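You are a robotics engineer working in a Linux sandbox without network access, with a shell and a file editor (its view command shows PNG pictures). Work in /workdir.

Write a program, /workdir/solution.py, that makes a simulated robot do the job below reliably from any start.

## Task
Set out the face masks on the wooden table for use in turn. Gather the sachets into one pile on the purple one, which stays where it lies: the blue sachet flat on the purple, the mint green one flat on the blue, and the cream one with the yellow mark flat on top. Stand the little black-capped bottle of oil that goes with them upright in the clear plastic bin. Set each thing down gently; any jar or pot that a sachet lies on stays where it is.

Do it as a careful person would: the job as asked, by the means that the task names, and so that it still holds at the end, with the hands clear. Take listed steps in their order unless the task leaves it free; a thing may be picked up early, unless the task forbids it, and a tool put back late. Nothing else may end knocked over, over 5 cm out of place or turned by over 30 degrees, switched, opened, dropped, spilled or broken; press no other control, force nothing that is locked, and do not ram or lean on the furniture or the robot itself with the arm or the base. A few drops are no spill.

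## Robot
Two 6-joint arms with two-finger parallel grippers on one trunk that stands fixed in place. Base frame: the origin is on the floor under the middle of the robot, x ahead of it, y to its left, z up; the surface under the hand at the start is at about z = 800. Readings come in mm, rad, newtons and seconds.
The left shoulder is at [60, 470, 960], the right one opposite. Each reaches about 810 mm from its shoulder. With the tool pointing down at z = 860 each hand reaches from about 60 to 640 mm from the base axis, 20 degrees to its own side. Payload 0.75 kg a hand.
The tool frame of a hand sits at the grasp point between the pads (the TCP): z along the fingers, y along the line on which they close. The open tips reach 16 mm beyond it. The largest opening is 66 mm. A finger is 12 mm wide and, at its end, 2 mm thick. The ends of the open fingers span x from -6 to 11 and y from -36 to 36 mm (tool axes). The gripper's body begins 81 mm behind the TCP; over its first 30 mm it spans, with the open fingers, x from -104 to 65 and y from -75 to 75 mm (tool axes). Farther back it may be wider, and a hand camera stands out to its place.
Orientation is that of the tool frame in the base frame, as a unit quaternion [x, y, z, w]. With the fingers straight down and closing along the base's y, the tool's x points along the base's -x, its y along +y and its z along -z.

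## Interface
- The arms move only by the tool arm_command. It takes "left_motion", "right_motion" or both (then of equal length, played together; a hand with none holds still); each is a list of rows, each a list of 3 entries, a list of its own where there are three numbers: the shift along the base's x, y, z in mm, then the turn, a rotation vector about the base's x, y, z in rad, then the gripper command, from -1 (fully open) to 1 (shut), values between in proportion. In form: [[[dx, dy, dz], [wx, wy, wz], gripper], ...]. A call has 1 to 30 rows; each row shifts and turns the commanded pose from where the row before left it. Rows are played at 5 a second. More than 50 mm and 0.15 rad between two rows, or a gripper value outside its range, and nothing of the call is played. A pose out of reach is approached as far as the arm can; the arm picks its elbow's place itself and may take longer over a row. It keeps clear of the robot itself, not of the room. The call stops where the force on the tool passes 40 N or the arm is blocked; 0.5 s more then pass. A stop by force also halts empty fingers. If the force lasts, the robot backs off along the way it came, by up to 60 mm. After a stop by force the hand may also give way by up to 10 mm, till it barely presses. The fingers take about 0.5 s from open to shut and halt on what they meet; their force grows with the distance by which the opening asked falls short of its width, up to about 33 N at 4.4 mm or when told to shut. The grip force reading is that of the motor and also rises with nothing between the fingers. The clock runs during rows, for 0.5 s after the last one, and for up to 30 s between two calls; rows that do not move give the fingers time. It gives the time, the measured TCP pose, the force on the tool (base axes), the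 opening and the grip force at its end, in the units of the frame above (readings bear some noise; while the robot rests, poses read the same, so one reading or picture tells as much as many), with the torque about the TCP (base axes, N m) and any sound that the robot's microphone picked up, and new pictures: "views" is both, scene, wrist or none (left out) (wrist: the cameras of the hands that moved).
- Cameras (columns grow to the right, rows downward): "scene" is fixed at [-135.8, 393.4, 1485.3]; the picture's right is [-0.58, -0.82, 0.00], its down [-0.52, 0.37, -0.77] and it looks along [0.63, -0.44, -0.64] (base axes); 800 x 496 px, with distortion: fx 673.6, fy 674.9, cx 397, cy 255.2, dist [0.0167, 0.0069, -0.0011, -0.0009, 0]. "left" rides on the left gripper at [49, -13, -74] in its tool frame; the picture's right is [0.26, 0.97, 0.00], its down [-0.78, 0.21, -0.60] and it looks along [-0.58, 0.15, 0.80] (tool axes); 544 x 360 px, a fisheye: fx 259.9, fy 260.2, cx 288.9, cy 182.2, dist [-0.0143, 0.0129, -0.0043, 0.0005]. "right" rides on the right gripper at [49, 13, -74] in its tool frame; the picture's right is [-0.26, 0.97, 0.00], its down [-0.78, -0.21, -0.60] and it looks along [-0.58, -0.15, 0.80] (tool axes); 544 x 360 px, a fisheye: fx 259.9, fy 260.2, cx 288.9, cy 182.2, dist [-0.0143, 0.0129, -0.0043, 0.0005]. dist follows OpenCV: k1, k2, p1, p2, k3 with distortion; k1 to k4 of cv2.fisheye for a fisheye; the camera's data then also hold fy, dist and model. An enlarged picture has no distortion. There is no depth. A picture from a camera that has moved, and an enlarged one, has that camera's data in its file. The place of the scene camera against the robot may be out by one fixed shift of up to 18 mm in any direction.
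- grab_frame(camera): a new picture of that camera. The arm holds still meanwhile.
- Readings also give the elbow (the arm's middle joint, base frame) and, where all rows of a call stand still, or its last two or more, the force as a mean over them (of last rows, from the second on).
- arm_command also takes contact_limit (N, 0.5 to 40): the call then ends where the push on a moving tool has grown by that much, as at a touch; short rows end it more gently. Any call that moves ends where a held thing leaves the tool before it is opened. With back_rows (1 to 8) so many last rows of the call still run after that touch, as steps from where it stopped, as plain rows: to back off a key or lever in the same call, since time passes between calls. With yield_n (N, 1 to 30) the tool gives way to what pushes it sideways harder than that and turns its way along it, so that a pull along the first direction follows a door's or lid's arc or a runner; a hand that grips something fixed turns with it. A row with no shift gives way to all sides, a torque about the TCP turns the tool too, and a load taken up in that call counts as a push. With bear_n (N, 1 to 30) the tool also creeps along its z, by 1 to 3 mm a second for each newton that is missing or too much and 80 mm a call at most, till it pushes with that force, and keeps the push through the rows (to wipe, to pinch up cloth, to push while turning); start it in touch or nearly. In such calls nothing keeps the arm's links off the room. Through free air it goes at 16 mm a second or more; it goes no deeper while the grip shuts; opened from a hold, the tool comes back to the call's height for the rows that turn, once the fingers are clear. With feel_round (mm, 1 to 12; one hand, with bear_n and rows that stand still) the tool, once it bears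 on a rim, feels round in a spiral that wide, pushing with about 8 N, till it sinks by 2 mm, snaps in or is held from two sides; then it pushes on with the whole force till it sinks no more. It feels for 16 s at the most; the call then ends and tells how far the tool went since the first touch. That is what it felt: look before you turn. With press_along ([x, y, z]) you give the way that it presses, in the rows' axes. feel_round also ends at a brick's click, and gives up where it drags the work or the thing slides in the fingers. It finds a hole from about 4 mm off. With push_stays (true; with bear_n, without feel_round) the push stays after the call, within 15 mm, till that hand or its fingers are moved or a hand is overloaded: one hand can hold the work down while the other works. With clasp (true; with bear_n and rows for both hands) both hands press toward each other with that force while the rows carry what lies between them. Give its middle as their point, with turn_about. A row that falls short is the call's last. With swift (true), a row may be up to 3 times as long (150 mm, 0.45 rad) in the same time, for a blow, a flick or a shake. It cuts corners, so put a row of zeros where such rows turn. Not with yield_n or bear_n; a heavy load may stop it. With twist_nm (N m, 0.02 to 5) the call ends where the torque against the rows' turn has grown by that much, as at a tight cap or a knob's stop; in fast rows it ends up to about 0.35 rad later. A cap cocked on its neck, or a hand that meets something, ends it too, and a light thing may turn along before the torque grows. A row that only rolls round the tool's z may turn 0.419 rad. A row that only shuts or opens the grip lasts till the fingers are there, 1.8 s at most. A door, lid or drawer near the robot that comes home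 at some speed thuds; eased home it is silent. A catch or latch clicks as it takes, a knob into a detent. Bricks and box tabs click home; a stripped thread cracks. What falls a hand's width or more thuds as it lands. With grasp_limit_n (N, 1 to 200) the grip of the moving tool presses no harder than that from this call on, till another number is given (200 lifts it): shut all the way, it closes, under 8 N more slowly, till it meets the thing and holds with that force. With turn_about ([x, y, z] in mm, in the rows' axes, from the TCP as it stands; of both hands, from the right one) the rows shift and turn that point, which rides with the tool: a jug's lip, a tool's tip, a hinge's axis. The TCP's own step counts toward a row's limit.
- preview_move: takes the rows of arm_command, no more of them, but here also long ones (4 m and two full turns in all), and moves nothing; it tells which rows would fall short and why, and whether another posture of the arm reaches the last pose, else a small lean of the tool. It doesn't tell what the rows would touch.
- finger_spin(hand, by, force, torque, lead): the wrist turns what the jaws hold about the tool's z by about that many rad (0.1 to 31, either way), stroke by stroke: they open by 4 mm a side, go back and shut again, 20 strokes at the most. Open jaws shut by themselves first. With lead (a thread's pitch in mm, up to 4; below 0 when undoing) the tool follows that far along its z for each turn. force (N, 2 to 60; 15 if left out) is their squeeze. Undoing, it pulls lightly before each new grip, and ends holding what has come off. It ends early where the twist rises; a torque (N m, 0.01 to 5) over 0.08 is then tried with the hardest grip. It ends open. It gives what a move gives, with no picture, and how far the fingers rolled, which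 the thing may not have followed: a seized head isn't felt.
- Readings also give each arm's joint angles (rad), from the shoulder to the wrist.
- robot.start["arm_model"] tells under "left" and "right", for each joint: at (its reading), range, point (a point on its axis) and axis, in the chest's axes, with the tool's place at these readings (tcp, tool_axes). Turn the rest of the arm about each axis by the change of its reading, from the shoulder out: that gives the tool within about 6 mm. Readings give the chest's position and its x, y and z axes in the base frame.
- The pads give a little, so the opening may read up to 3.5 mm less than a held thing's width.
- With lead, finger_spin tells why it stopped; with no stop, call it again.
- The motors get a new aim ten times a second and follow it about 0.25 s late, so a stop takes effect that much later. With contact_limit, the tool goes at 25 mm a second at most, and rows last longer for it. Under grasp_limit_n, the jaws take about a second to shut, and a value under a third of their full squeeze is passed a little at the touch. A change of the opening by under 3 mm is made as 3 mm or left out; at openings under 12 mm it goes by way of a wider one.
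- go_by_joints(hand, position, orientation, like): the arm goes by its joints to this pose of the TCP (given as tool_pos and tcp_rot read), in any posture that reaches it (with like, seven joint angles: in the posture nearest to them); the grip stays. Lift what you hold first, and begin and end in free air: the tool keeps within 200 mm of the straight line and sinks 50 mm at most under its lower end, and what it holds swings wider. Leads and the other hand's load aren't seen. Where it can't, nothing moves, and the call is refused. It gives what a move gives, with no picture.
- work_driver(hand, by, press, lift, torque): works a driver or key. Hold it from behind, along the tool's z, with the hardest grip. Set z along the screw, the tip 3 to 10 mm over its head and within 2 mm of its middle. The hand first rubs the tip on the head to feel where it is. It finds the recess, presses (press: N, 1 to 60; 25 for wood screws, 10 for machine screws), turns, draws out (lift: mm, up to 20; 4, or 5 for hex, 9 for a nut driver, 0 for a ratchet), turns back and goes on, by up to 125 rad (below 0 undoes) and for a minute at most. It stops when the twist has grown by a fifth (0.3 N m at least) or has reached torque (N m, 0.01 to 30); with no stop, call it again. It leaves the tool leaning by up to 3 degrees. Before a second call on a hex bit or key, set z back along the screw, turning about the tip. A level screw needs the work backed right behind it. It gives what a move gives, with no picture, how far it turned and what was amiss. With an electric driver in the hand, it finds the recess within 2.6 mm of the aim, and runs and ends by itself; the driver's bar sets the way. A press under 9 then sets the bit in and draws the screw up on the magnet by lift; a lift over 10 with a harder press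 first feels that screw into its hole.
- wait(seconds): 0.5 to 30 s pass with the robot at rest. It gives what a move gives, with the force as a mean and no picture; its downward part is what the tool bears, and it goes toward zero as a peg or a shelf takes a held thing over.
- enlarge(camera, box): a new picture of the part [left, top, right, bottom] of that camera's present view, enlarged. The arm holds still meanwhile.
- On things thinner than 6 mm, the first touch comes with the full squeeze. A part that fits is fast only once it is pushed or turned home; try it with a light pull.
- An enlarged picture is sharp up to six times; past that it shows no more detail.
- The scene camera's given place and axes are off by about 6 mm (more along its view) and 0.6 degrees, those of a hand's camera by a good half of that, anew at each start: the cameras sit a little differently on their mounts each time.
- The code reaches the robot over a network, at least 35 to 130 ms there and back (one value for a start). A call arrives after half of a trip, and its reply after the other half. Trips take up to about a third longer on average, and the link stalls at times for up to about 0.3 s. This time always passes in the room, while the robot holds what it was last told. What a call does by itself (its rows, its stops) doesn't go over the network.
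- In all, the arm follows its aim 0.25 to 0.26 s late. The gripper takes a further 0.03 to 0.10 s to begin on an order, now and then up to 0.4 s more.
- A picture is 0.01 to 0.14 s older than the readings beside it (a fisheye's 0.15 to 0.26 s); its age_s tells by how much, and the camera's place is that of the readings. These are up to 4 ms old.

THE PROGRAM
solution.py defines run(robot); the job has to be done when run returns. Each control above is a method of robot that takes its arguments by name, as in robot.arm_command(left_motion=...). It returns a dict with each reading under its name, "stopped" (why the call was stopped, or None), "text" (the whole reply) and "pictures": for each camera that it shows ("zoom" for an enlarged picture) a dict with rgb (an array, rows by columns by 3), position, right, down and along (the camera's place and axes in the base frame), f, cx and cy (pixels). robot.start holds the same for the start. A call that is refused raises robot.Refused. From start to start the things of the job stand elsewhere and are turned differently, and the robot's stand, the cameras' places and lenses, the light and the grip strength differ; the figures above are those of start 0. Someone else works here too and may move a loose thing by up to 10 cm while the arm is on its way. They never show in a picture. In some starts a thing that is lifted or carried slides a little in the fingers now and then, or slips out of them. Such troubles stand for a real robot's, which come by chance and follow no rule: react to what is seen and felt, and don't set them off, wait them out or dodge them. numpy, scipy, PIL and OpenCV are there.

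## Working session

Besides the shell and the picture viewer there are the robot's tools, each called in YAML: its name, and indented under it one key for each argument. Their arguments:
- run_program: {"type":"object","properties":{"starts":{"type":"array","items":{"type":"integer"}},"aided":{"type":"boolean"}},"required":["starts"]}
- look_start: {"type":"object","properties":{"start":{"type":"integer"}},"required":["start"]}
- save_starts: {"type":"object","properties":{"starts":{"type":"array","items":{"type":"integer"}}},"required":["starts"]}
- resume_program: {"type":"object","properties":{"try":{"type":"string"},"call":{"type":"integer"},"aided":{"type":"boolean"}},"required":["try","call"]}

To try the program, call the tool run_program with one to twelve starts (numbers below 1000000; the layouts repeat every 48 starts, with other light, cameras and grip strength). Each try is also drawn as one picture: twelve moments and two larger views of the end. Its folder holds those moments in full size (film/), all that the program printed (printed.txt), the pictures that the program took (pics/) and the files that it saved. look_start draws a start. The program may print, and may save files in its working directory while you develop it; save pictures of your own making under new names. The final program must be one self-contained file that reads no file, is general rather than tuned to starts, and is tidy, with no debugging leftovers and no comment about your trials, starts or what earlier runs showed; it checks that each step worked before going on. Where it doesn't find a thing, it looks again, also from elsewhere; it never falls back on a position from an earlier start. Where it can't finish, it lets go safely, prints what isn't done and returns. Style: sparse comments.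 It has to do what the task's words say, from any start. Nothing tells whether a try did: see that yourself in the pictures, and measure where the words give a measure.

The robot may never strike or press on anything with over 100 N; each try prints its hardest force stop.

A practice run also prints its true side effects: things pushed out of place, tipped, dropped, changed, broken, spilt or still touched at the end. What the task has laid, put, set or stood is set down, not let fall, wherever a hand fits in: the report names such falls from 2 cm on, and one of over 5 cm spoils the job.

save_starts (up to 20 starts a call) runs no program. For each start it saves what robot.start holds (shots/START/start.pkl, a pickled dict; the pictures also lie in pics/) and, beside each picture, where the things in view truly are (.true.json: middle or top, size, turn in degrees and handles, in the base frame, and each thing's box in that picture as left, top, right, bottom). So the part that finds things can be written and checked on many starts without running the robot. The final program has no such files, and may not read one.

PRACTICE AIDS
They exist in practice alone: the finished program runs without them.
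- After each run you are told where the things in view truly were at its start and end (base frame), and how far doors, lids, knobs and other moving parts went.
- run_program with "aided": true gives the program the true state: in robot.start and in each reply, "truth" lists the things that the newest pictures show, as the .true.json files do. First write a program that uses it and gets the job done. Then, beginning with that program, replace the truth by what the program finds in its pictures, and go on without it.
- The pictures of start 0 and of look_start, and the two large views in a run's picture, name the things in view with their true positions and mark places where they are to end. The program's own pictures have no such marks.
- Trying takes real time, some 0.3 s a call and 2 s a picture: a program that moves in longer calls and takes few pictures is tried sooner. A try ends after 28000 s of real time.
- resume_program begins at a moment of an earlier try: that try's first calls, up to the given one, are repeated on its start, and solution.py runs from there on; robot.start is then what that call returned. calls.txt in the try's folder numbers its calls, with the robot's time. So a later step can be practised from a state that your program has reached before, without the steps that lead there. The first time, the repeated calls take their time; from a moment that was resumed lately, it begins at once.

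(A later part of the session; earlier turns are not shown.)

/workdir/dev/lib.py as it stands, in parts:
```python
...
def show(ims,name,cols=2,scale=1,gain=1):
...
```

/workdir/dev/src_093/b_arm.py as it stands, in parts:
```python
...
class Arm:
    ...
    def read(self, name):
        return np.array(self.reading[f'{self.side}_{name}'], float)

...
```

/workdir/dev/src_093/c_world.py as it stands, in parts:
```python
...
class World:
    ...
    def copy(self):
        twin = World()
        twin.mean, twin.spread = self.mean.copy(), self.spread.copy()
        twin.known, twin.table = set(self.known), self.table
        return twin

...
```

run_program:
  starts: [601,602,603,604,605,606,607,608,609,610,611,612]

```text
start 601: the program ran to its end; ended at 316 s after 178 calls; force stops 0; side effects: none; picture: runs/095_start601/film.png
truly, at the start (base frame, mm): oil dropper bottle middle [400.0, 31.0, 840.0], turned -90.0 degrees; face mask sachet middle [370.0, -109.0, 897.0], turned -90.0 degrees; face mask sachet middle [576.0, 20.0, 802.0], turned 179.0 degrees; face mask sachet middle [580.0, 241.0, 855.0], turned -90.0 degrees; face mask sachet middle [380.0, 171.0, 855.0], turned -90.0 degrees; cotton bud pot middle [370.0, -109.0, 847.0], turned -90.0 degrees; lid middle [400.0, 31.0, 874.0], turned -90.0 degrees; clay mask jar middle [380.0, 171.0, 825.0], turned -90.0 degrees; clear organiser bin middle [521.0, -185.0, 837.0], turned 5.0 degrees
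truly, at the end (base frame, mm): oil dropper bottle middle [521.0, -185.0, 843.0], turned -129.0 degrees; clear organiser bin top [521.0, -185.0, 803.0], turned 5.0 degrees; face mask sachet middle [566.0, 24.0, 807.0]; face mask sachet middle [576.0, 20.0, 802.0], turned 179.0 degrees; face mask sachet middle [570.0, 29.0, 811.0]; face mask sachet middle [568.0, 25.0, 815.0]
Done: the sachets are piled and the bottle stands in the bin.

start 602: the program ran to its end; ended at 391 s after 223 calls; force stops 0; side effects: none; picture: runs/095_start602/film.png
truly, at the start (base frame, mm): oil dropper bottle middle [400.0, 149.0, 840.0], turned -90.0 degrees; clear organiser bin top [530.0, -41.0, 803.0], turned 0.0 degrees; face mask sachet middle [370.0, 9.0, 897.0], turned -90.0 degrees; face mask sachet middle [593.0, 180.0, 802.0], turned -56.0 degrees; face mask sachet middle [580.0, 359.0, 855.0], turned -90.0 degrees; face mask sachet middle [380.0, 289.0, 855.0], turned -90.0 degrees; cotton bud pot middle [370.0, 9.0, 847.0], turned -90.0 degrees; lid middle [400.0, 149.0, 874.0], turned -90.0 degrees; clay mask jar middle [380.0, 289.0, 825.0], turned -90.0 degrees; clear organiser bin middle [530.0, -41.0, 837.0], turned 0.0 degrees
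truly, at the end (base frame, mm): oil dropper bottle middle [526.0, -9.0, 843.0], turned -17.0 degrees; clear organiser bin top [530.0, -41.0, 803.0], turned 0.0 degrees; face mask sachet middle [603.0, 180.0, 807.0]; face mask sachet middle [593.0, 180.0, 802.0], turned -56.0 degrees; face mask sachet middle [597.0, 178.0, 811.0]; face mask sachet middle [596.0, 177.0, 815.0]; lid middle [380.0, 289.0, 848.0], turned -90.0 degrees; clay mask jar middle [380.0, 289.0, 825.0], turned -90.0 degrees; lid middle [580.0, 359.0, 848.0], turned -90.0 degrees; face cream jar middle [580.0, 359.0, 825.0], turned -90.0 degrees
Done: the sachets are piled and the bottle stands in the bin.

start 603: the program ran to its end; ended at 308 s after 178 calls; force stops 0; side effects: none; picture: runs/095_start603/film.png
truly, at the start (base frame, mm): oil dropper bottle middle [400.0, 53.0, 840.0], turned -90.0 degrees; clear organiser bin top [522.0, -181.0, 803.0], turned -162.0 degrees; face mask sachet middle [370.0, -87.0, 897.0], turned -90.0 degrees; face mask sachet middle [661.0, 93.0, 802.0], turned -156.0 degrees; face mask sachet middle [580.0, 263.0, 855.0], turned -90.0 degrees; face mask sachet middle [380.0, 193.0, 855.0], turned -90.0 degrees; lid middle [400.0, 53.0, 874.0], turned -90.0 degrees; clay mask jar middle [380.0, 193.0, 825.0], turned -90.0 degrees; cotton bud pot middle [370.0, -87.0, 847.0], turned -90.0 degrees; clear organiser bin middle [522.0, -181.0, 837.0], turned -162.0 degrees
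truly, at the end (base frame, mm): oil dropper bottle middle [526.0, -183.0, 843.0], turned -114.0 degrees; clear organiser bin top [522.0, -181.0, 803.0], turned -162.0 degrees; face mask sachet middle [677.0, 88.0, 807.0]; face mask sachet middle [661.0, 93.0, 802.0], turned -156.0 degrees; face mask sachet middle [654.0, 96.0, 811.0]; face mask sachet middle [654.0, 91.0, 815.0]; lid middle [380.0, 192.0, 848.0], turned -90.0 degrees
truly, parts that move: dial turns from 0 (shut) to 355 (open) degrees: 0 at the start, 0 to 0 on the way, 0 at the end
Done: the sachets are piled and the bottle stands in the bin.

start 604: the program ran to its end; ended at 339 s after 184 calls; force stops 0; side effects: none; picture: runs/095_start604/film.png
truly, at the start (base frame, mm): oil dropper bottle middle [350.0, -106.0, 840.0], turned -90.0 degrees; clear organiser bin top [478.0, -309.0, 803.0], turned 166.0 degrees; face mask sachet middle [320.0, -246.0, 897.0], turned -90.0 degrees; face mask sachet middle [628.0, -98.0, 802.0], turned 74.0 degrees; face mask sachet middle [530.0, 104.0, 855.0], turned -90.0 degrees; face mask sachet middle [330.0, 34.0, 855.0], turned -90.0 degrees; lid middle [350.0, -106.0, 874.0], turned -90.0 degrees; cotton bud pot middle [320.0, -246.0, 847.0], turned -90.0 degrees; clay mask jar middle [330.0, 34.0, 825.0], turned -90.0 degrees; clear organiser bin middle [478.0, -309.0, 837.0], turned 166.0 degrees; face cream jar middle [530.0, 104.0, 825.0], turned -90.0 degrees
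truly, at the end (base frame, mm): oil dropper bottle middle [483.0, -308.0, 843.0], turned -134.0 degrees; clear organiser bin top [478.0, -309.0, 803.0], turned 166.0 degrees; face mask sachet middle [634.0, -89.0, 807.0]; face mask sachet middle [628.0, -98.0, 802.0], turned 74.0 degrees; face mask sachet middle [633.0, -85.0, 811.0]; face mask sachet middle [639.0, -97.0, 815.0]; lid middle [483.0, -308.0, 877.0], turned -134.0 degrees; cotton bud pot middle [320.0, -244.0, 847.0], turned -90.0 degrees; clear organiser bin middle [478.0, -309.0, 837.0], turned 166.0 degrees
Done: the sachets are piled and the bottle stands in the bin.

start 605: the program ran to its end; ended at 317 s after 178 calls; force stops 0; side effects: none; picture: runs/095_start605/film.png
truly, at the start (base frame, mm): oil dropper bottle middle [450.0, 49.0, 840.0], turned -90.0 degrees; clear organiser bin top [556.0, -184.0, 803.0], turned 178.0 degrees; face mask sachet middle [420.0, -91.0, 897.0], turned -90.0 degrees; face mask sachet middle [618.0, 62.0, 802.0], turned 44.0 degrees; face mask sachet middle [630.0, 259.0, 855.0], turned -90.0 degrees; face mask sachet middle [430.0, 189.0, 855.0], turned -90.0 degrees; lid middle [430.0, 189.0, 848.0], turned -90.0 degrees; lid middle [450.0, 49.0, 874.0], turned -90.0 degrees; clay mask jar middle [430.0, 189.0, 825.0], turned -90.0 degrees; cotton bud pot middle [420.0, -91.0, 847.0], turned -90.0 degrees; clear organiser bin middle [556.0, -184.0, 837.0], turned 178.0 degrees; lid middle [630.0, 259.0, 848.0], turned -90.0 degrees; face cream jar middle [630.0, 259.0, 825.0], turned -90.0 degrees
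truly, at the end (base frame, mm): oil dropper bottle middle [559.0, -160.0, 843.0], turned -47.0 degrees; clear organiser bin top [556.0, -184.0, 803.0], turned 178.0 degrees; face mask sachet middle [605.0, 49.0, 807.0]; face mask sachet middle [618.0, 62.0, 802.0], turned 44.0 degrees; face mask sachet middle [617.0, 56.0, 810.0]; face mask sachet middle [620.0, 59.0, 814.0]; dial middle [0.0, -720.0, 868.0], turned to 0.0 degrees (shut 0.0, open 355.0); kitchen timer middle [0.0, -720.0, 837.0], turned -170.0 degrees
truly, parts that move: dial turns from 0 (shut) to 355 (open) degrees: 0 at the start, 0 to 0 on the way, 0 at the end
Done: the sachets are piled and the bottle stands in the bin.

start 606: the program ran to its end; ended at 341 s after 186 calls; force stops 0; side effects: none; picture: runs/095_start606/film.png
truly, at the start (base frame, mm): oil dropper bottle middle [343.0, -10.0, 840.0], turned -90.0 degrees; clear organiser bin top [486.0, -213.0, 803.0], turned 97.0 degrees; face mask sachet middle [313.0, -150.0, 897.0], turned -90.0 degrees; face mask sachet middle [531.0, -26.0, 802.0], turned 76.0 degrees; face mask sachet middle [523.0, 200.0, 855.0], turned -90.0 degrees; face mask sachet middle [323.0, 130.0, 855.0], turned -90.0 degrees; lid middle [343.0, -10.0, 874.0], turned -90.0 degrees; cotton bud pot middle [313.0, -150.0, 847.0], turned -90.0 degrees; clay mask jar middle [323.0, 130.0, 825.0], turned -90.0 degrees; clear organiser bin middle [486.0, -213.0, 837.0], turned 97.0 degrees; face cream jar middle [523.0, 200.0, 825.0], turned -90.0 degrees
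truly, at the end (base frame, mm): oil dropper bottle middle [491.0, -212.0, 843.0], turned -73.0 degrees; clear organiser bin top [486.0, -213.0, 803.0], turned 97.0 degrees; face mask sachet middle [491.0, -29.0, 806.0]; face mask sachet middle [531.0, -26.0, 802.0], turned 76.0 degrees; face mask sachet middle [506.0, -20.0, 810.0]; face mask sachet middle [515.0, -21.0, 814.0]; lid middle [491.0, -212.0, 877.0], turned -73.0 degrees
Done: the sachets are piled and the bottle stands in the bin.

start 607: the program ran to its end; ended at 331 s after 190 calls; force stops 0; side effects: none; picture: runs/095_start607/film.png
truly, at the start (base frame, mm): oil dropper bottle middle [300.0, -60.0, 840.0], turned -90.0 degrees; clear organiser bin top [436.0, -237.0, 803.0], turned -84.0 degrees; face mask sachet middle [270.0, -200.0, 897.0], turned -90.0 degrees; face mask sachet middle [570.0, -20.0, 802.0], turned -139.0 degrees; face mask sachet middle [480.0, 150.0, 855.0], turned -90.0 degrees; face mask sachet middle [280.0, 80.0, 855.0], turned -90.0 degrees; clay mask jar middle [280.0, 80.0, 825.0], turned -90.0 degrees; lid middle [300.0, -60.0, 874.0], turned -90.0 degrees; face cream jar middle [480.0, 150.0, 825.0], turned -90.0 degrees; cotton bud pot middle [270.0, -200.0, 847.0], turned -90.0 degrees; clear organiser bin middle [436.0, -237.0, 837.0], turned -84.0 degrees
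truly, at the end (base frame, mm): oil dropper bottle middle [436.0, -231.0, 843.0], turned -68.0 degrees; clear organiser bin top [436.0, -237.0, 803.0], turned -84.0 degrees; face mask sachet middle [578.0, -25.0, 807.0]; face mask sachet middle [570.0, -20.0, 802.0], turned -139.0 degrees; face mask sachet middle [577.0, -25.0, 811.0]; face mask sachet middle [568.0, -18.0, 815.0]; lid middle [436.0, -231.0, 877.0], turned -68.0 degrees; cotton bud pot middle [270.0, -200.0, 847.0], turned -90.0 degrees; clear organiser bin middle [436.0, -237.0, 837.0], turned -84.0 degrees
Done: the sachets are piled and the bottle stands in the bin.

start 608: the program ran to its end; ended at 338 s after 180 calls; force stops 0; side effects: none; picture: runs/095_start608/film.png
truly, at the start (base frame, mm): oil dropper bottle middle [400.0, 110.0, 840.0], turned -90.0 degrees; clear organiser bin top [511.0, -128.0, 803.0], turned 2.0 degrees; face mask sachet middle [370.0, -30.0, 897.0], turned -90.0 degrees; face mask sachet middle [608.0, 88.0, 802.0], turned -169.0 degrees; face mask sachet middle [580.0, 320.0, 855.0], turned -90.0 degrees; face mask sachet middle [380.0, 250.0, 855.0], turned -90.0 degrees; cotton bud pot middle [370.0, -30.0, 847.0], turned -90.0 degrees; lid middle [400.0, 110.0, 874.0], turned -90.0 degrees; clay mask jar middle [380.0, 250.0, 825.0], turned -90.0 degrees; clear organiser bin middle [511.0, -128.0, 837.0], turned 2.0 degrees; face cream jar middle [580.0, 320.0, 825.0], turned -90.0 degrees
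truly, at the end (base frame, mm): oil dropper bottle middle [512.0, -128.0, 843.0], turned -139.0 degrees; clear organiser bin top [511.0, -128.0, 803.0], turned 2.0 degrees; face mask sachet middle [620.0, 84.0, 807.0]; face mask sachet middle [608.0, 88.0, 802.0], turned -169.0 degrees; face mask sachet middle [613.0, 86.0, 811.0]; face mask sachet middle [609.0, 91.0, 815.0]; lid middle [380.0, 250.0, 848.0], turned -90.0 degrees; clay mask jar middle [380.0, 250.0, 825.0], turned -90.0 degrees; lid middle [580.0, 318.0, 848.0], turned -90.0 degrees
Done: the sachets are piled and the bottle stands in the bin.

start 609: the program ran to its end; ended at 303 s after 169 calls; force stops 0; side effects: none; picture: runs/095_start609/film.png
truly, at the start (base frame, mm): oil dropper bottle middle [400.0, 1.0, 840.0], turned -90.0 degrees; clear organiser bin top [520.0, -190.0, 803.0], turned -1.0 degrees; face mask sachet middle [370.0, -139.0, 897.0], turned -90.0 degrees; face mask sachet middle [635.0, 62.0, 802.0], turned -56.0 degrees; face mask sachet middle [580.0, 211.0, 855.0], turned -90.0 degrees; face mask sachet middle [380.0, 141.0, 855.0], turned -90.0 degrees; clay mask jar middle [380.0, 141.0, 825.0], turned -90.0 degrees; lid middle [400.0, 1.0, 874.0], turned -90.0 degrees; cotton bud pot middle [370.0, -139.0, 847.0], turned -90.0 degrees; clear organiser bin middle [520.0, -190.0, 837.0], turned -1.0 degrees
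truly, at the end (base frame, mm): oil dropper bottle middle [522.0, -182.0, 843.0], turned -126.0 degrees; clear organiser bin top [519.0, -183.0, 803.0], turned -1.0 degrees; face mask sachet middle [632.0, 59.0, 807.0]; face mask sachet middle [635.0, 62.0, 802.0], turned -56.0 degrees; face mask sachet middle [633.0, 60.0, 811.0]; face mask sachet middle [633.0, 60.0, 815.0]
Done: the sachets are piled and the bottle stands in the bin.

start 610: the program ran to its end; ended at 369 s after 210 calls; force stops 0; side effects: none; picture: runs/095_start610/film.png
truly, at the start (base frame, mm): oil dropper bottle middle [450.0, 121.0, 840.0], turned -90.0 degrees; clear organiser bin top [562.0, -64.0, 803.0], turned 0.0 degrees; face mask sachet middle [420.0, -19.0, 897.0], turned -90.0 degrees; face mask sachet middle [605.0, 156.0, 802.0], turned -53.0 degrees; face mask sachet middle [630.0, 331.0, 855.0], turned -90.0 degrees; face mask sachet middle [430.0, 261.0, 855.0], turned -90.0 degrees; cotton bud pot middle [420.0, -19.0, 847.0], turned -90.0 degrees; clay mask jar middle [430.0, 261.0, 825.0], turned -90.0 degrees; lid middle [450.0, 121.0, 874.0], turned -90.0 degrees; clear organiser bin middle [562.0, -64.0, 837.0], turned 0.0 degrees
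truly, at the end (base frame, mm): oil dropper bottle middle [562.0, -64.0, 843.0], turned -91.0 degrees; clear organiser bin top [562.0, -64.0, 803.0], turned 0.0 degrees; face mask sachet middle [615.0, 171.0, 807.0]; face mask sachet middle [605.0, 156.0, 802.0], turned -53.0 degrees; face mask sachet middle [607.0, 156.0, 811.0]; face mask sachet middle [607.0, 154.0, 815.0]; lid middle [430.0, 258.0, 848.0], turned -89.0 degrees; dial middle [0.0, -720.0, 868.0], turned to 0.0 degrees (shut 0.0, open 355.0); clay mask jar middle [430.0, 258.0, 825.0], turned -89.0 degrees; kitchen timer middle [0.0, -720.0, 837.0], turned -170.0 degrees
truly, parts that move: dial turns from 0 (shut) to 355 (open) degrees: 0 at the start, 0 to 0 on the way, 0 at the end
Done: the sachets are piled and the bottle stands in the bin.

start 611: the program ran to its end; ended at 359 s after 207 calls; force stops 0; side effects: none; picture: runs/095_start611/film.png
truly, at the start (base frame, mm): oil dropper bottle middle [283.0, -10.0, 840.0], turned -90.0 degrees; clear organiser bin top [419.0, -242.0, 803.0], turned 93.0 degrees; face mask sachet middle [253.0, -150.0, 897.0], turned -90.0 degrees; face mask sachet middle [476.0, -7.0, 802.0], turned -95.0 degrees; face mask sachet middle [463.0, 200.0, 855.0], turned -90.0 degrees; face mask sachet middle [263.0, 130.0, 855.0], turned -90.0 degrees; lid middle [283.0, -10.0, 874.0], turned -90.0 degrees; cotton bud pot middle [253.0, -150.0, 847.0], turned -90.0 degrees; clay mask jar middle [263.0, 130.0, 825.0], turned -90.0 degrees; face cream jar middle [463.0, 200.0, 825.0], turned -90.0 degrees; clear organiser bin middle [419.0, -242.0, 837.0], turned 93.0 degrees
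truly, at the end (base frame, mm): oil dropper bottle middle [422.0, -239.0, 843.0], turned -77.0 degrees; clear organiser bin top [419.0, -242.0, 803.0], turned 93.0 degrees; face mask sachet middle [476.0, -3.0, 807.0]; face mask sachet middle [476.0, -7.0, 802.0], turned -95.0 degrees; face mask sachet middle [477.0, 0.0, 811.0]; face mask sachet middle [486.0, 1.0, 815.0]; lid middle [422.0, -239.0, 877.0], turned -77.0 degrees; clear organiser bin middle [419.0, -242.0, 837.0], turned 93.0 degrees
Done: the sachets are piled and the bottle stands in the bin.

start 612: the program ran to its end; ended at 336 s after 188 calls; force stops 0; side effects: none; picture: runs/095_start612/film.png
truly, at the start (base frame, mm): oil dropper bottle middle [350.0, 169.0, 840.0], turned -90.0 degrees; clear organiser bin top [465.0, -15.0, 803.0], turned 2.0 degrees; face mask sachet middle [320.0, 29.0, 897.0], turned -90.0 degrees; face mask sachet middle [575.0, 256.0, 802.0], turned 72.0 degrees; face mask sachet middle [530.0, 379.0, 855.0], turned -90.0 degrees; face mask sachet middle [330.0, 309.0, 855.0], turned -90.0 degrees; cotton bud pot middle [320.0, 29.0, 847.0], turned -90.0 degrees; lid middle [350.0, 169.0, 874.0], turned -90.0 degrees; clear organiser bin middle [465.0, -15.0, 837.0], turned 2.0 degrees; clay mask jar middle [330.0, 309.0, 825.0], turned -90.0 degrees
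truly, at the end (base frame, mm): oil dropper bottle middle [470.0, 9.0, 843.0], turned -49.0 degrees; clear organiser bin top [465.0, -15.0, 803.0], turned 2.0 degrees; face mask sachet middle [577.0, 245.0, 807.0]; face mask sachet middle [575.0, 256.0, 802.0], turned 72.0 degrees; face mask sachet middle [576.0, 249.0, 811.0]; face mask sachet middle [575.0, 249.0, 815.0]; lid middle [330.0, 309.0, 848.0], turned -90.0 degrees; clay mask jar middle [330.0, 309.0, 825.0], turned -90.0 degrees; lid middle [530.0, 379.0, 848.0], turned -90.0 degrees; face cream jar middle [530.0, 379.0, 825.0], turned -90.0 degrees
Done: the sachets are piled and the bottle stands in the bin.
```

run_program:
  starts: [613,614,615,616,617,618,619,620,621,622,623,864]

```text
start 613: the program ran to its end; ended at 334 s after 182 calls; force stops 0; side effects: none; picture: runs/096_start613/film.png
truly, at the start (base frame, mm): oil dropper bottle middle [400.0, 74.0, 840.0], turned -90.0 degrees; clear organiser bin top [522.0, -176.0, 803.0], turned 167.0 degrees; face mask sachet middle [370.0, -66.0, 897.0], turned -90.0 degrees; face mask sachet middle [609.0, 52.0, 802.0], turned 14.0 degrees; face mask sachet middle [580.0, 284.0, 855.0], turned -90.0 degrees; face mask sachet middle [380.0, 214.0, 855.0], turned -90.0 degrees; cotton bud pot middle [370.0, -66.0, 847.0], turned -90.0 degrees; lid middle [400.0, 74.0, 874.0], turned -90.0 degrees; clay mask jar middle [380.0, 214.0, 825.0], turned -90.0 degrees; face cream jar middle [580.0, 284.0, 825.0], turned -90.0 degrees; clear organiser bin middle [522.0, -176.0, 837.0], turned 167.0 degrees
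truly, at the end (base frame, mm): oil dropper bottle middle [530.0, -152.0, 843.0], turned -71.0 degrees; clear organiser bin top [522.0, -176.0, 803.0], turned 167.0 degrees; face mask sachet middle [604.0, 50.0, 807.0]; face mask sachet middle [609.0, 52.0, 802.0], turned 14.0 degrees; face mask sachet middle [607.0, 51.0, 811.0]; face mask sachet middle [608.0, 48.0, 815.0]; lid middle [380.0, 212.0, 848.0], turned -90.0 degrees; clay mask jar middle [380.0, 212.0, 825.0], turned -90.0 degrees
Done: the sachets are piled and the bottle stands in the bin.

start 614: the program ran to its end; ended at 312 s after 181 calls; force stops 0; side effects: none; picture: runs/096_start614/film.png
truly, at the start (base frame, mm): oil dropper bottle middle [400.0, 63.0, 840.0], turned -90.0 degrees; clear organiser bin top [529.0, -134.0, 803.0], turned -173.0 degrees; face mask sachet middle [370.0, -77.0, 897.0], turned -90.0 degrees; face mask sachet middle [583.0, 86.0, 802.0], turned -52.0 degrees; face mask sachet middle [580.0, 273.0, 855.0], turned -90.0 degrees; face mask sachet middle [380.0, 203.0, 855.0], turned -90.0 degrees; cotton bud pot middle [370.0, -77.0, 847.0], turned -90.0 degrees; lid middle [400.0, 63.0, 874.0], turned -90.0 degrees; clear organiser bin middle [529.0, -134.0, 837.0], turned -173.0 degrees; clay mask jar middle [380.0, 203.0, 825.0], turned -90.0 degrees; face cream jar middle [580.0, 273.0, 825.0], turned -90.0 degrees
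truly, at the end (base frame, mm): oil dropper bottle middle [528.0, -131.0, 843.0], turned -127.0 degrees; clear organiser bin top [529.0, -134.0, 803.0], turned -173.0 degrees; face mask sachet middle [589.0, 76.0, 807.0]; face mask sachet middle [583.0, 86.0, 802.0], turned -52.0 degrees; face mask sachet middle [600.0, 82.0, 811.0]; face mask sachet middle [589.0, 83.0, 815.0]; lid middle [380.0, 203.0, 848.0], turned -90.0 degrees; dial middle [-50.0, -720.0, 868.0], turned to 0.0 degrees (shut 0.0, open 355.0)
truly, parts that move: dial turns from 0 (shut) to 355 (open) degrees: 0 at the start, 0 to 0 on the way, 0 at the end
Done: the sachets are piled and the bottle stands in the bin.

start 615: the program ran to its end; ended at 376 s after 206 calls; force stops 0; side effects: none; picture: runs/096_start615/film.png
truly, at the start (base frame, mm): oil dropper bottle middle [348.0, -10.0, 840.0], turned -90.0 degrees; clear organiser bin top [517.0, -160.0, 803.0], turned -95.0 degrees; face mask sachet middle [318.0, -150.0, 897.0], turned -90.0 degrees; face mask sachet middle [556.0, 58.0, 802.0], turned 127.0 degrees; face mask sachet middle [528.0, 200.0, 855.0], turned -90.0 degrees; face mask sachet middle [328.0, 130.0, 855.0], turned -90.0 degrees; cotton bud pot middle [318.0, -150.0, 847.0], turned -90.0 degrees; lid middle [348.0, -10.0, 874.0], turned -90.0 degrees; clay mask jar middle [328.0, 130.0, 825.0], turned -90.0 degrees; clear organiser bin middle [517.0, -160.0, 837.0], turned -95.0 degrees
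truly, at the end (base frame, mm): oil dropper bottle middle [519.0, -152.0, 843.0], turned -74.0 degrees; clear organiser bin top [516.0, -161.0, 803.0], turned -95.0 degrees; face mask sachet middle [536.0, 57.0, 806.0]; face mask sachet middle [556.0, 58.0, 803.0]; face mask sachet middle [540.0, 66.0, 810.0]; face mask sachet middle [543.0, 66.0, 814.0]
Done: the sachets are piled and the bottle stands in the bin.

start 616: the program ran to its end; ended at 332 s after 187 calls; force stops 0; side effects: none; picture: runs/096_start616/film.png
truly, at the start (base frame, mm): oil dropper bottle middle [350.0, -117.0, 840.0], turned -90.0 degrees; clear organiser bin top [469.0, -298.0, 803.0], turned 173.0 degrees; face mask sachet middle [320.0, -257.0, 897.0], turned -90.0 degrees; face mask sachet middle [617.0, -80.0, 802.0], turned -100.0 degrees; face mask sachet middle [530.0, 93.0, 855.0], turned -90.0 degrees; face mask sachet middle [330.0, 23.0, 855.0], turned -90.0 degrees; lid middle [350.0, -117.0, 874.0], turned -90.0 degrees; cotton bud pot middle [320.0, -257.0, 847.0], turned -90.0 degrees; clay mask jar middle [330.0, 23.0, 825.0], turned -90.0 degrees; clear organiser bin middle [469.0, -298.0, 837.0], turned 173.0 degrees; face cream jar middle [530.0, 93.0, 825.0], turned -90.0 degrees
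truly, at the end (base frame, mm): oil dropper bottle middle [471.0, -299.0, 843.0], turned -133.0 degrees; clear organiser bin top [469.0, -298.0, 803.0], turned 173.0 degrees; face mask sachet middle [609.0, -96.0, 807.0]; face mask sachet middle [617.0, -80.0, 802.0], turned -100.0 degrees; face mask sachet middle [624.0, -81.0, 811.0]; face mask sachet middle [621.0, -62.0, 815.0]; lid middle [471.0, -299.0, 877.0], turned -133.0 degrees; cotton bud pot middle [320.0, -256.0, 847.0], turned -90.0 degrees; clear organiser bin middle [469.0, -298.0, 837.0], turned 173.0 degrees
Done: the sachets are piled and the bottle stands in the bin.

start 617: the program ran to its end; ended at 336 s after 188 calls; force stops 0; side effects: none; picture: runs/096_start617/film.png
truly, at the start (base frame, mm): oil dropper bottle middle [383.0, -60.0, 840.0], turned -90.0 degrees; clear organiser bin top [526.0, -259.0, 803.0], turned -158.0 degrees; face mask sachet middle [353.0, -200.0, 897.0], turned -90.0 degrees; face mask sachet middle [586.0, -9.0, 802.0], turned -142.0 degrees; face mask sachet middle [563.0, 150.0, 855.0], turned -90.0 degrees; face mask sachet middle [363.0, 80.0, 855.0], turned -90.0 degrees; clay mask jar middle [363.0, 80.0, 825.0], turned -90.0 degrees; lid middle [383.0, -60.0, 874.0], turned -90.0 degrees; cotton bud pot middle [353.0, -200.0, 847.0], turned -90.0 degrees; face cream jar middle [563.0, 150.0, 825.0], turned -90.0 degrees; clear organiser bin middle [526.0, -259.0, 837.0], turned -158.0 degrees
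truly, at the end (base frame, mm): oil dropper bottle middle [528.0, -254.0, 843.0], turned -116.0 degrees; clear organiser bin top [526.0, -259.0, 803.0], turned -158.0 degrees; face mask sachet middle [590.0, -14.0, 807.0]; face mask sachet middle [586.0, -9.0, 802.0], turned -142.0 degrees; face mask sachet middle [579.0, -7.0, 811.0]; face mask sachet middle [585.0, -3.0, 815.0]; cotton bud pot middle [353.0, -197.0, 847.0], turned -90.0 degrees; lid middle [528.0, -254.0, 877.0], turned -116.0 degrees; dial middle [0.0, -770.0, 868.0], turned to 0.0 degrees (shut 0.0, open 355.0)
truly, parts that move: dial turns from 0 (shut) to 355 (open) degrees: 0 at the start, 0 to 0 on the way, 0 at the end
Done: the sachets are piled and the bottle stands in the bin.

start 618: the program ran to its end; ended at 391 s after 224 calls; force stops 0; side effects: none; picture: runs/096_start618/film.png
truly, at the start (base frame, mm): oil dropper bottle middle [400.0, 155.0, 840.0], turned -90.0 degrees; clear organiser bin top [517.0, -124.0, 803.0], turned 86.0 degrees; face mask sachet middle [370.0, 15.0, 897.0], turned -90.0 degrees; face mask sachet middle [618.0, 98.0, 802.0], turned -87.0 degrees; face mask sachet middle [580.0, 365.0, 855.0], turned -90.0 degrees; face mask sachet middle [380.0, 295.0, 855.0], turned -90.0 degrees; cotton bud pot middle [370.0, 15.0, 847.0], turned -90.0 degrees; lid middle [400.0, 155.0, 874.0], turned -90.0 degrees; clay mask jar middle [380.0, 295.0, 825.0], turned -90.0 degrees; clear organiser bin middle [517.0, -124.0, 837.0], turned 86.0 degrees; face cream jar middle [580.0, 365.0, 825.0], turned -90.0 degrees
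truly, at the end (base frame, mm): oil dropper bottle middle [509.0, -97.0, 843.0], turned -53.0 degrees; clear organiser bin top [517.0, -124.0, 803.0], turned 86.0 degrees; face mask sachet middle [600.0, 87.0, 807.0]; face mask sachet middle [618.0, 98.0, 802.0], turned -87.0 degrees; face mask sachet middle [616.0, 99.0, 811.0]; face mask sachet middle [618.0, 100.0, 815.0]; lid middle [380.0, 295.0, 848.0], turned -90.0 degrees; clay mask jar middle [380.0, 295.0, 825.0], turned -90.0 degrees; lid middle [580.0, 365.0, 848.0], turned -90.0 degrees; face cream jar middle [580.0, 365.0, 825.0], turned -90.0 degrees; dial middle [-50.0, -720.0, 868.0], turned to 0.0 degrees (shut 0.0, open 355.0)
truly, parts that move: dial turns from 0 (shut) to 355 (open) degrees: 0 at the start, 0 to 0 on the way, 0 at the end
Done: the sachets are piled and the bottle stands in the bin.

start 619: the program ran to its end; ended at 409 s after 217 calls; force stops 0; side effects: none; picture: runs/096_start619/film.png
truly, at the start (base frame, mm): oil dropper bottle middle [450.0, 121.0, 840.0], turned -90.0 degrees; face mask sachet middle [420.0, -19.0, 897.0], turned -90.0 degrees; face mask sachet middle [646.0, 169.0, 802.0], turned -170.0 degrees; face mask sachet middle [630.0, 331.0, 855.0], turned -90.0 degrees; face mask sachet middle [430.0, 261.0, 855.0], turned -90.0 degrees; cotton bud pot middle [420.0, -19.0, 847.0], turned -90.0 degrees; lid middle [450.0, 121.0, 874.0], turned -90.0 degrees; clay mask jar middle [430.0, 261.0, 825.0], turned -90.0 degrees; clear organiser bin middle [592.0, -66.0, 837.0], turned -177.0 degrees
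truly, at the end (base frame, mm): oil dropper bottle middle [595.0, -89.0, 843.0], turned -96.0 degrees; clear organiser bin top [592.0, -66.0, 803.0], turned -177.0 degrees; face mask sachet middle [648.0, 169.0, 807.0]; face mask sachet middle [646.0, 169.0, 802.0], turned -170.0 degrees; face mask sachet middle [641.0, 173.0, 811.0]; face mask sachet middle [638.0, 175.0, 815.0]; lid middle [430.0, 259.0, 848.0], turned -90.0 degrees; clay mask jar middle [430.0, 259.0, 825.0], turned -90.0 degrees; dial middle [0.0, -770.0, 868.0], turned to 0.0 degrees (shut 0.0, open 355.0)
truly, parts that move: dial turns from 0 (shut) to 355 (open) degrees: 0 at the start, 0 to 0 on the way, 0 at the end
Done: the sachets are piled and the bottle stands in the bin.

start 620: the program ran to its end; ended at 333 s after 180 calls; force stops 0; side effects: face mask sachet was let fall 2 cm into its place; picture: runs/096_start620/film.png
truly, at the start (base frame, mm): oil dropper bottle middle [450.0, 64.0, 840.0], turned -90.0 degrees; clear organiser bin top [573.0, -103.0, 803.0], turned 161.0 degrees; face mask sachet middle [420.0, -76.0, 897.0], turned -90.0 degrees; face mask sachet middle [648.0, 115.0, 802.0], turned -176.0 degrees; face mask sachet middle [630.0, 274.0, 855.0], turned -90.0 degrees; face mask sachet middle [430.0, 204.0, 855.0], turned -90.0 degrees; cotton bud pot middle [420.0, -76.0, 847.0], turned -90.0 degrees; lid middle [450.0, 64.0, 874.0], turned -90.0 degrees; clear organiser bin middle [573.0, -103.0, 837.0], turned 161.0 degrees; clay mask jar middle [430.0, 204.0, 825.0], turned -90.0 degrees; face cream jar middle [630.0, 274.0, 825.0], turned -90.0 degrees
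truly, at the end (base frame, mm): oil dropper bottle middle [575.0, -105.0, 843.0], turned -77.0 degrees; clear organiser bin top [570.0, -105.0, 803.0], turned 161.0 degrees; face mask sachet middle [645.0, 104.0, 807.0]; face mask sachet middle [648.0, 115.0, 802.0], turned -176.0 degrees; face mask sachet middle [601.0, 100.0, 809.0]; face mask sachet middle [614.0, 101.0, 814.0]; dial middle [0.0, -720.0, 868.0], turned to 0.0 degrees (shut 0.0, open 355.0); kitchen timer middle [0.0, -720.0, 837.0], turned -170.0 degrees
truly, parts that move: dial turns from 0 (shut) to 355 (open) degrees: 0 at the start, 0 to 0 on the way, 0 at the end
Done: the sachets are piled and the bottle stands in the bin.

start 621: the program ran to its end; ended at 340 s after 183 calls; force stops 0; side effects: none; picture: runs/096_start621/film.png
truly, at the start (base frame, mm): oil dropper bottle middle [350.0, 25.0, 840.0], turned -90.0 degrees; clear organiser bin top [480.0, -165.0, 803.0], turned 0.0 degrees; face mask sachet middle [320.0, -115.0, 897.0], turned -90.0 degrees; face mask sachet middle [585.0, 68.0, 802.0], turned -155.0 degrees; face mask sachet middle [530.0, 235.0, 855.0], turned -90.0 degrees; face mask sachet middle [330.0, 165.0, 855.0], turned -90.0 degrees; cotton bud pot middle [320.0, -115.0, 847.0], turned -90.0 degrees; lid middle [350.0, 25.0, 874.0], turned -90.0 degrees; clay mask jar middle [330.0, 165.0, 825.0], turned -90.0 degrees; clear organiser bin middle [480.0, -165.0, 837.0], turned 0.0 degrees
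truly, at the end (base frame, mm): oil dropper bottle middle [483.0, -163.0, 843.0], turned -129.0 degrees; clear organiser bin top [480.0, -165.0, 803.0], turned 0.0 degrees; face mask sachet middle [585.0, 74.0, 807.0]; face mask sachet middle [585.0, 68.0, 802.0], turned -155.0 degrees; face mask sachet middle [583.0, 71.0, 811.0]; face mask sachet middle [584.0, 71.0, 815.0]
Done: the sachets are piled and the bottle stands in the bin.

start 622: the program ran to its end; ended at 345 s after 180 calls; force stops 0; side effects: none; picture: runs/096_start622/film.png
truly, at the start (base frame, mm): oil dropper bottle middle [400.0, 101.0, 840.0], turned -90.0 degrees; clear organiser bin top [501.0, -153.0, 803.0], turned 3.0 degrees; face mask sachet middle [370.0, -39.0, 897.0], turned -90.0 degrees; face mask sachet middle [578.0, 159.0, 802.0], turned -180.0 degrees; face mask sachet middle [580.0, 311.0, 855.0], turned -90.0 degrees; face mask sachet middle [380.0, 241.0, 855.0], turned -90.0 degrees; cotton bud pot middle [370.0, -39.0, 847.0], turned -90.0 degrees; lid middle [400.0, 101.0, 874.0], turned -90.0 degrees; clay mask jar middle [380.0, 241.0, 825.0], turned -90.0 degrees; clear organiser bin middle [501.0, -153.0, 837.0], turned 3.0 degrees; face cream jar middle [580.0, 311.0, 825.0], turned -90.0 degrees
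truly, at the end (base frame, mm): oil dropper bottle middle [506.0, -152.0, 843.0], turned -143.0 degrees; clear organiser bin top [500.0, -154.0, 803.0], turned 3.0 degrees; face mask sachet middle [606.0, 144.0, 806.0]; face mask sachet middle [578.0, 159.0, 802.0], turned -180.0 degrees; face mask sachet middle [595.0, 145.0, 811.0]; face mask sachet middle [590.0, 146.0, 815.0]; lid middle [380.0, 239.0, 848.0], turned -90.0 degrees; clay mask jar middle [380.0, 239.0, 825.0], turned -90.0 degrees; dial middle [-50.0, -720.0, 868.0], turned to 0.0 degrees (shut 0.0, open 355.0); lid middle [580.0, 308.0, 848.0], turned -90.0 degrees
truly, parts that move: dial turns from 0 (shut) to 355 (open) degrees: 0 at the start, 0 to 0 on the way, 0 at the end
Done: the sachets are piled and the bottle stands in the bin.

start 623: the program ran to its end; ended at 380 s after 221 calls; force stops 0; side effects: none; picture: runs/096_start623/film.png
truly, at the start (base frame, mm): oil dropper bottle middle [350.0, 182.0, 840.0], turned -90.0 degrees; clear organiser bin top [454.0, -113.0, 803.0], turned 76.0 degrees; face mask sachet middle [320.0, 42.0, 897.0], turned -90.0 degrees; face mask sachet middle [515.0, 195.0, 802.0], turned -64.0 degrees; face mask sachet middle [530.0, 392.0, 855.0], turned -90.0 degrees; face mask sachet middle [330.0, 322.0, 855.0], turned -90.0 degrees; cotton bud pot middle [320.0, 42.0, 847.0], turned -90.0 degrees; lid middle [350.0, 182.0, 874.0], turned -90.0 degrees; clay mask jar middle [330.0, 322.0, 825.0], turned -90.0 degrees; face cream jar middle [530.0, 392.0, 825.0], turned -90.0 degrees; clear organiser bin middle [454.0, -113.0, 837.0], turned 76.0 degrees
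truly, at the end (base frame, mm): oil dropper bottle middle [452.0, -116.0, 843.0], turned -19.0 degrees; clear organiser bin top [454.0, -113.0, 803.0], turned 76.0 degrees; face mask sachet middle [516.0, 194.0, 807.0]; face mask sachet middle [515.0, 195.0, 802.0], turned -64.0 degrees; face mask sachet middle [513.0, 202.0, 811.0]; face mask sachet middle [504.0, 198.0, 815.0]; lid middle [330.0, 321.0, 848.0], turned -90.0 degrees; clay mask jar middle [330.0, 321.0, 825.0], turned -90.0 degrees; lid middle [530.0, 389.0, 848.0], turned -90.0 degrees; face cream jar middle [530.0, 389.0, 825.0], turned -90.0 degrees
Done: the sachets are piled and the bottle stands in the bin.

start 864: the program ran to its end; ended at 323 s after 176 calls; force stops 0; side effects: none; picture: runs/096_start864/film.png
truly, at the start (base frame, mm): oil dropper bottle middle [400.0, 64.0, 840.0], turned -90.0 degrees; clear organiser bin top [521.0, -115.0, 803.0], turned -176.0 degrees; face mask sachet middle [370.0, -76.0, 897.0], turned -90.0 degrees; face mask sachet middle [520.0, 162.0, 802.0], turned 96.0 degrees; face mask sachet middle [580.0, 274.0, 855.0], turned -90.0 degrees; face mask sachet middle [380.0, 204.0, 855.0], turned -90.0 degrees; cotton bud pot middle [370.0, -76.0, 847.0], turned -90.0 degrees; lid middle [400.0, 64.0, 874.0], turned -90.0 degrees; clear organiser bin middle [521.0, -115.0, 837.0], turned -176.0 degrees; clay mask jar middle [380.0, 204.0, 825.0], turned -90.0 degrees
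truly, at the end (base frame, mm): oil dropper bottle middle [524.0, -110.0, 843.0], turned -139.0 degrees; clear organiser bin top [521.0, -115.0, 803.0], turned -176.0 degrees; face mask sachet middle [532.0, 143.0, 807.0]; face mask sachet middle [520.0, 162.0, 802.0], turned 96.0 degrees; face mask sachet middle [548.0, 150.0, 810.0]; face mask sachet middle [532.0, 159.0, 815.0]; lid middle [380.0, 204.0, 848.0], turned -90.0 degrees
Done: the sachets are piled and the bottle stands in the bin.
```

View /workdir/runs/096_start620/film.png

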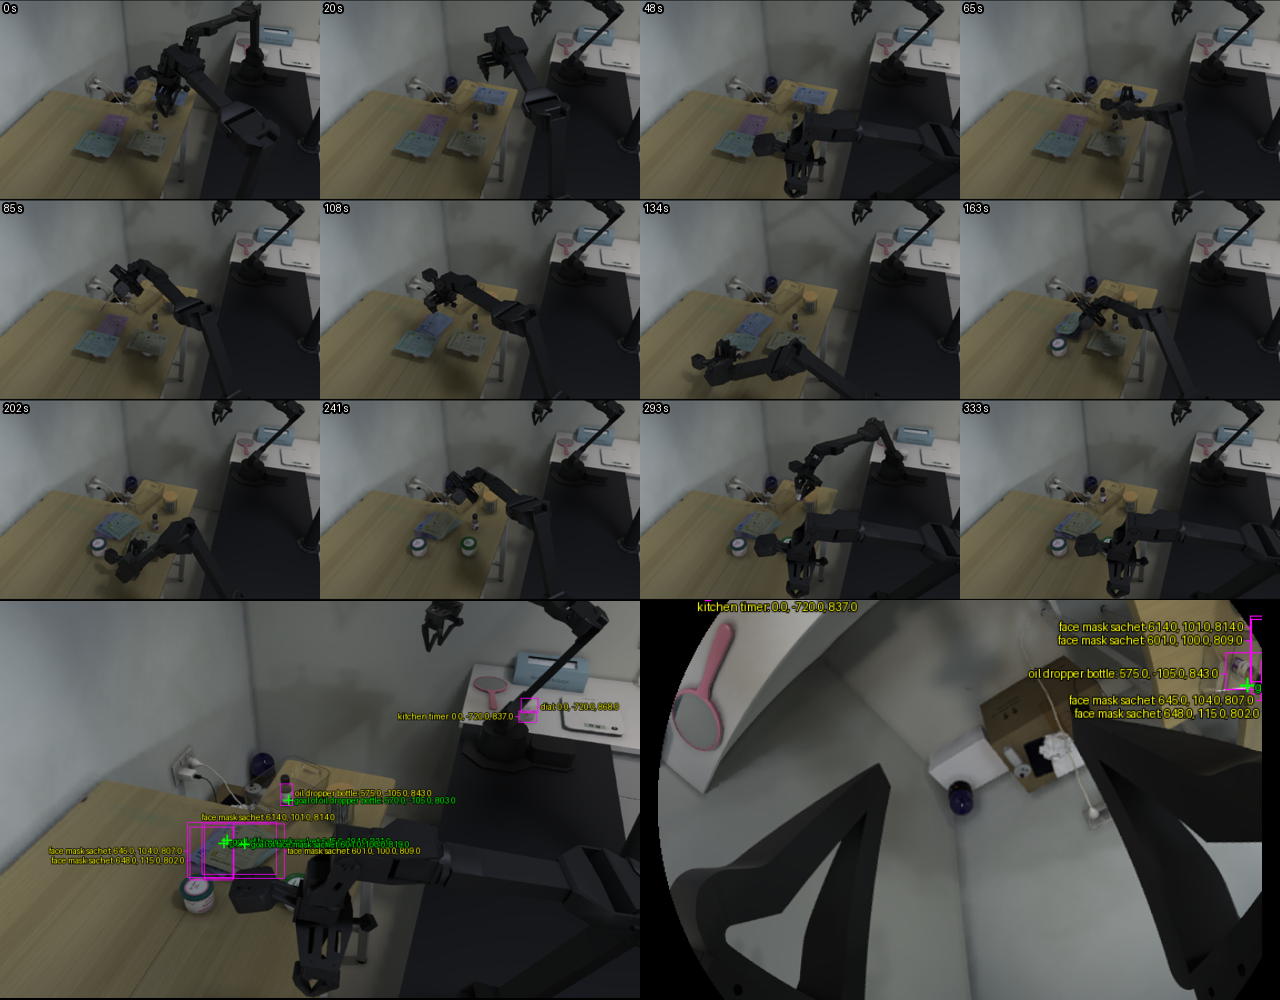

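```bash
cd /workdir && ls runs/096_start620 runs/096_start620/pics | head -100; cat dev/ends.py; cat dev/offs.py | head -40
```

```text
runs/096_start620:
calls.txt
film
film.png
pics
printed.txt
solution.py

runs/096_start620/pics:
000_left.json
000_left.png
000_right.json
000_right.png
000_scene.json
000_scene.png
007_left.json
007_left.png
011_left.json
011_left.png
015_left.json
015_left.png
020_right.json
020_right.png
024_right.json
024_right.png
030_left.json
030_left.png
033_left.json
033_left.png
037_left.json
037_left.png
052_left.json
052_left.png
056_left.json
056_left.png
059_left.json
059_left.png
070_left.json
070_left.png
074_left.json
074_left.png
077_left.json
077_left.png
082_left.json
082_left.png
096_left.json
096_left.png
100_left.json
100_left.png
103_left.json
103_left.png
114_left.json
114_left.png
117_left.json
117_left.png
121_left.json
121_left.png
124_left.json
124_left.png
127_left.json
127_left.png
142_left.json
142_left.png
146_left.json
146_left.png
149_left.json
149_left.png
158_left.json
158_left.png
161_left.json
161_left.png
166_right.json
166_right.png
169_right.json
169_right.png
172_right.json
172_right.png
176_right.json
176_right.png
179_right.json
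179_right.png
188_right.json
188_right.png
211_right.json
211_right.png
exec(open('/workdir/dev/lib.py').read())
ims=[]
for d in sorted(glob.glob('runs/%03d_start*'%int(sys.argv[1]))):
    f=sorted(glob.glob(d+'/film/[0-9]*'))[-1]; im=cv2.imread(f)[:,:,::-1]; h,w=im.shape[:2]
    im=im[int(.27*h):int(.80*h),int(.22*w):int(.68*w)].astype(float); im=np.clip(im*110/im.mean(),0,255).astype(np.uint8).copy()
    im=cv2.resize(im,(400,286),interpolation=cv2.INTER_CUBIC); cv2.putText(im,d.split('start')[1],(4,18),0,.6,(255,255,0),2); ims.append(im)
show(ims,'a',cols=4)
exec(open('/workdir/dev/lib.py').read())
import re
R=[]
for d in sorted(glob.glob('runs/0*_start*')):
    k,s=map(int,re.findall(r'\d+',d))
    if k<int(sys.argv[1]) or not os.path.exists(d+'/log.pkl'): continue
    try: L=pickle.load(open(d+'/log.pkl','rb'))
    except Exception: continue
    M=[r for r in L if r['call']=='mark' and r['tag']=='look']
    if not M or not all(M[-1]['mean'][SLOTS[n]][2]<830 for n in ORDER): continue
    P=np.array([M[-1]['mean'][SLOTS[n]] for n in ORDER]); R.append([k,s,*norm(np.diff(P[:,:2],axis=0)),norm(P[1:,:2]-P[0,:2]).max(),*np.abs(wrap(np.diff(P[:,3]),np.pi))/DEG])
R=np.array(R); print(len(R)); print(np.percentile(R[:,2:],[50,80,90,95,100],axis=0).round()); print(R[R[:,2:5].max(1)>float(sys.argv[2])].round().astype(int))
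```

```bash
cd /workdir && cat > /tmp/close.py <<'E'
exec(open('/workdir/dev/lib.py').read())
ims=[]
for d in ['096_start620','095_start606','093_start580','093_start582']:
    fs=sorted(glob.glob('runs/%s/pics/*.png'%d)); 
    fs=[f for f in fs if 'scene' not in f]
    n=len(fs)
    for f in fs[-12:-6:2] if d!='096_start620' else ['runs/096_start620/pics/114_left.png','runs/096_start620/pics/158_left.png','runs/096_start620/pics/161_left.png']:
        im=cv2.imread(f)[:,:,::-1].astype(float); im=np.clip(im*95/im.mean(),0,255).astype(np.uint8).copy()
        cv2.putText(im,d[-3:]+' '+os.path.basename(f),(4,18),0,.6,(255,255,0),2); ims.append(im)
show(ims,'a',cols=3)
E
python /tmp/close.py
```

```text
(no output)
```

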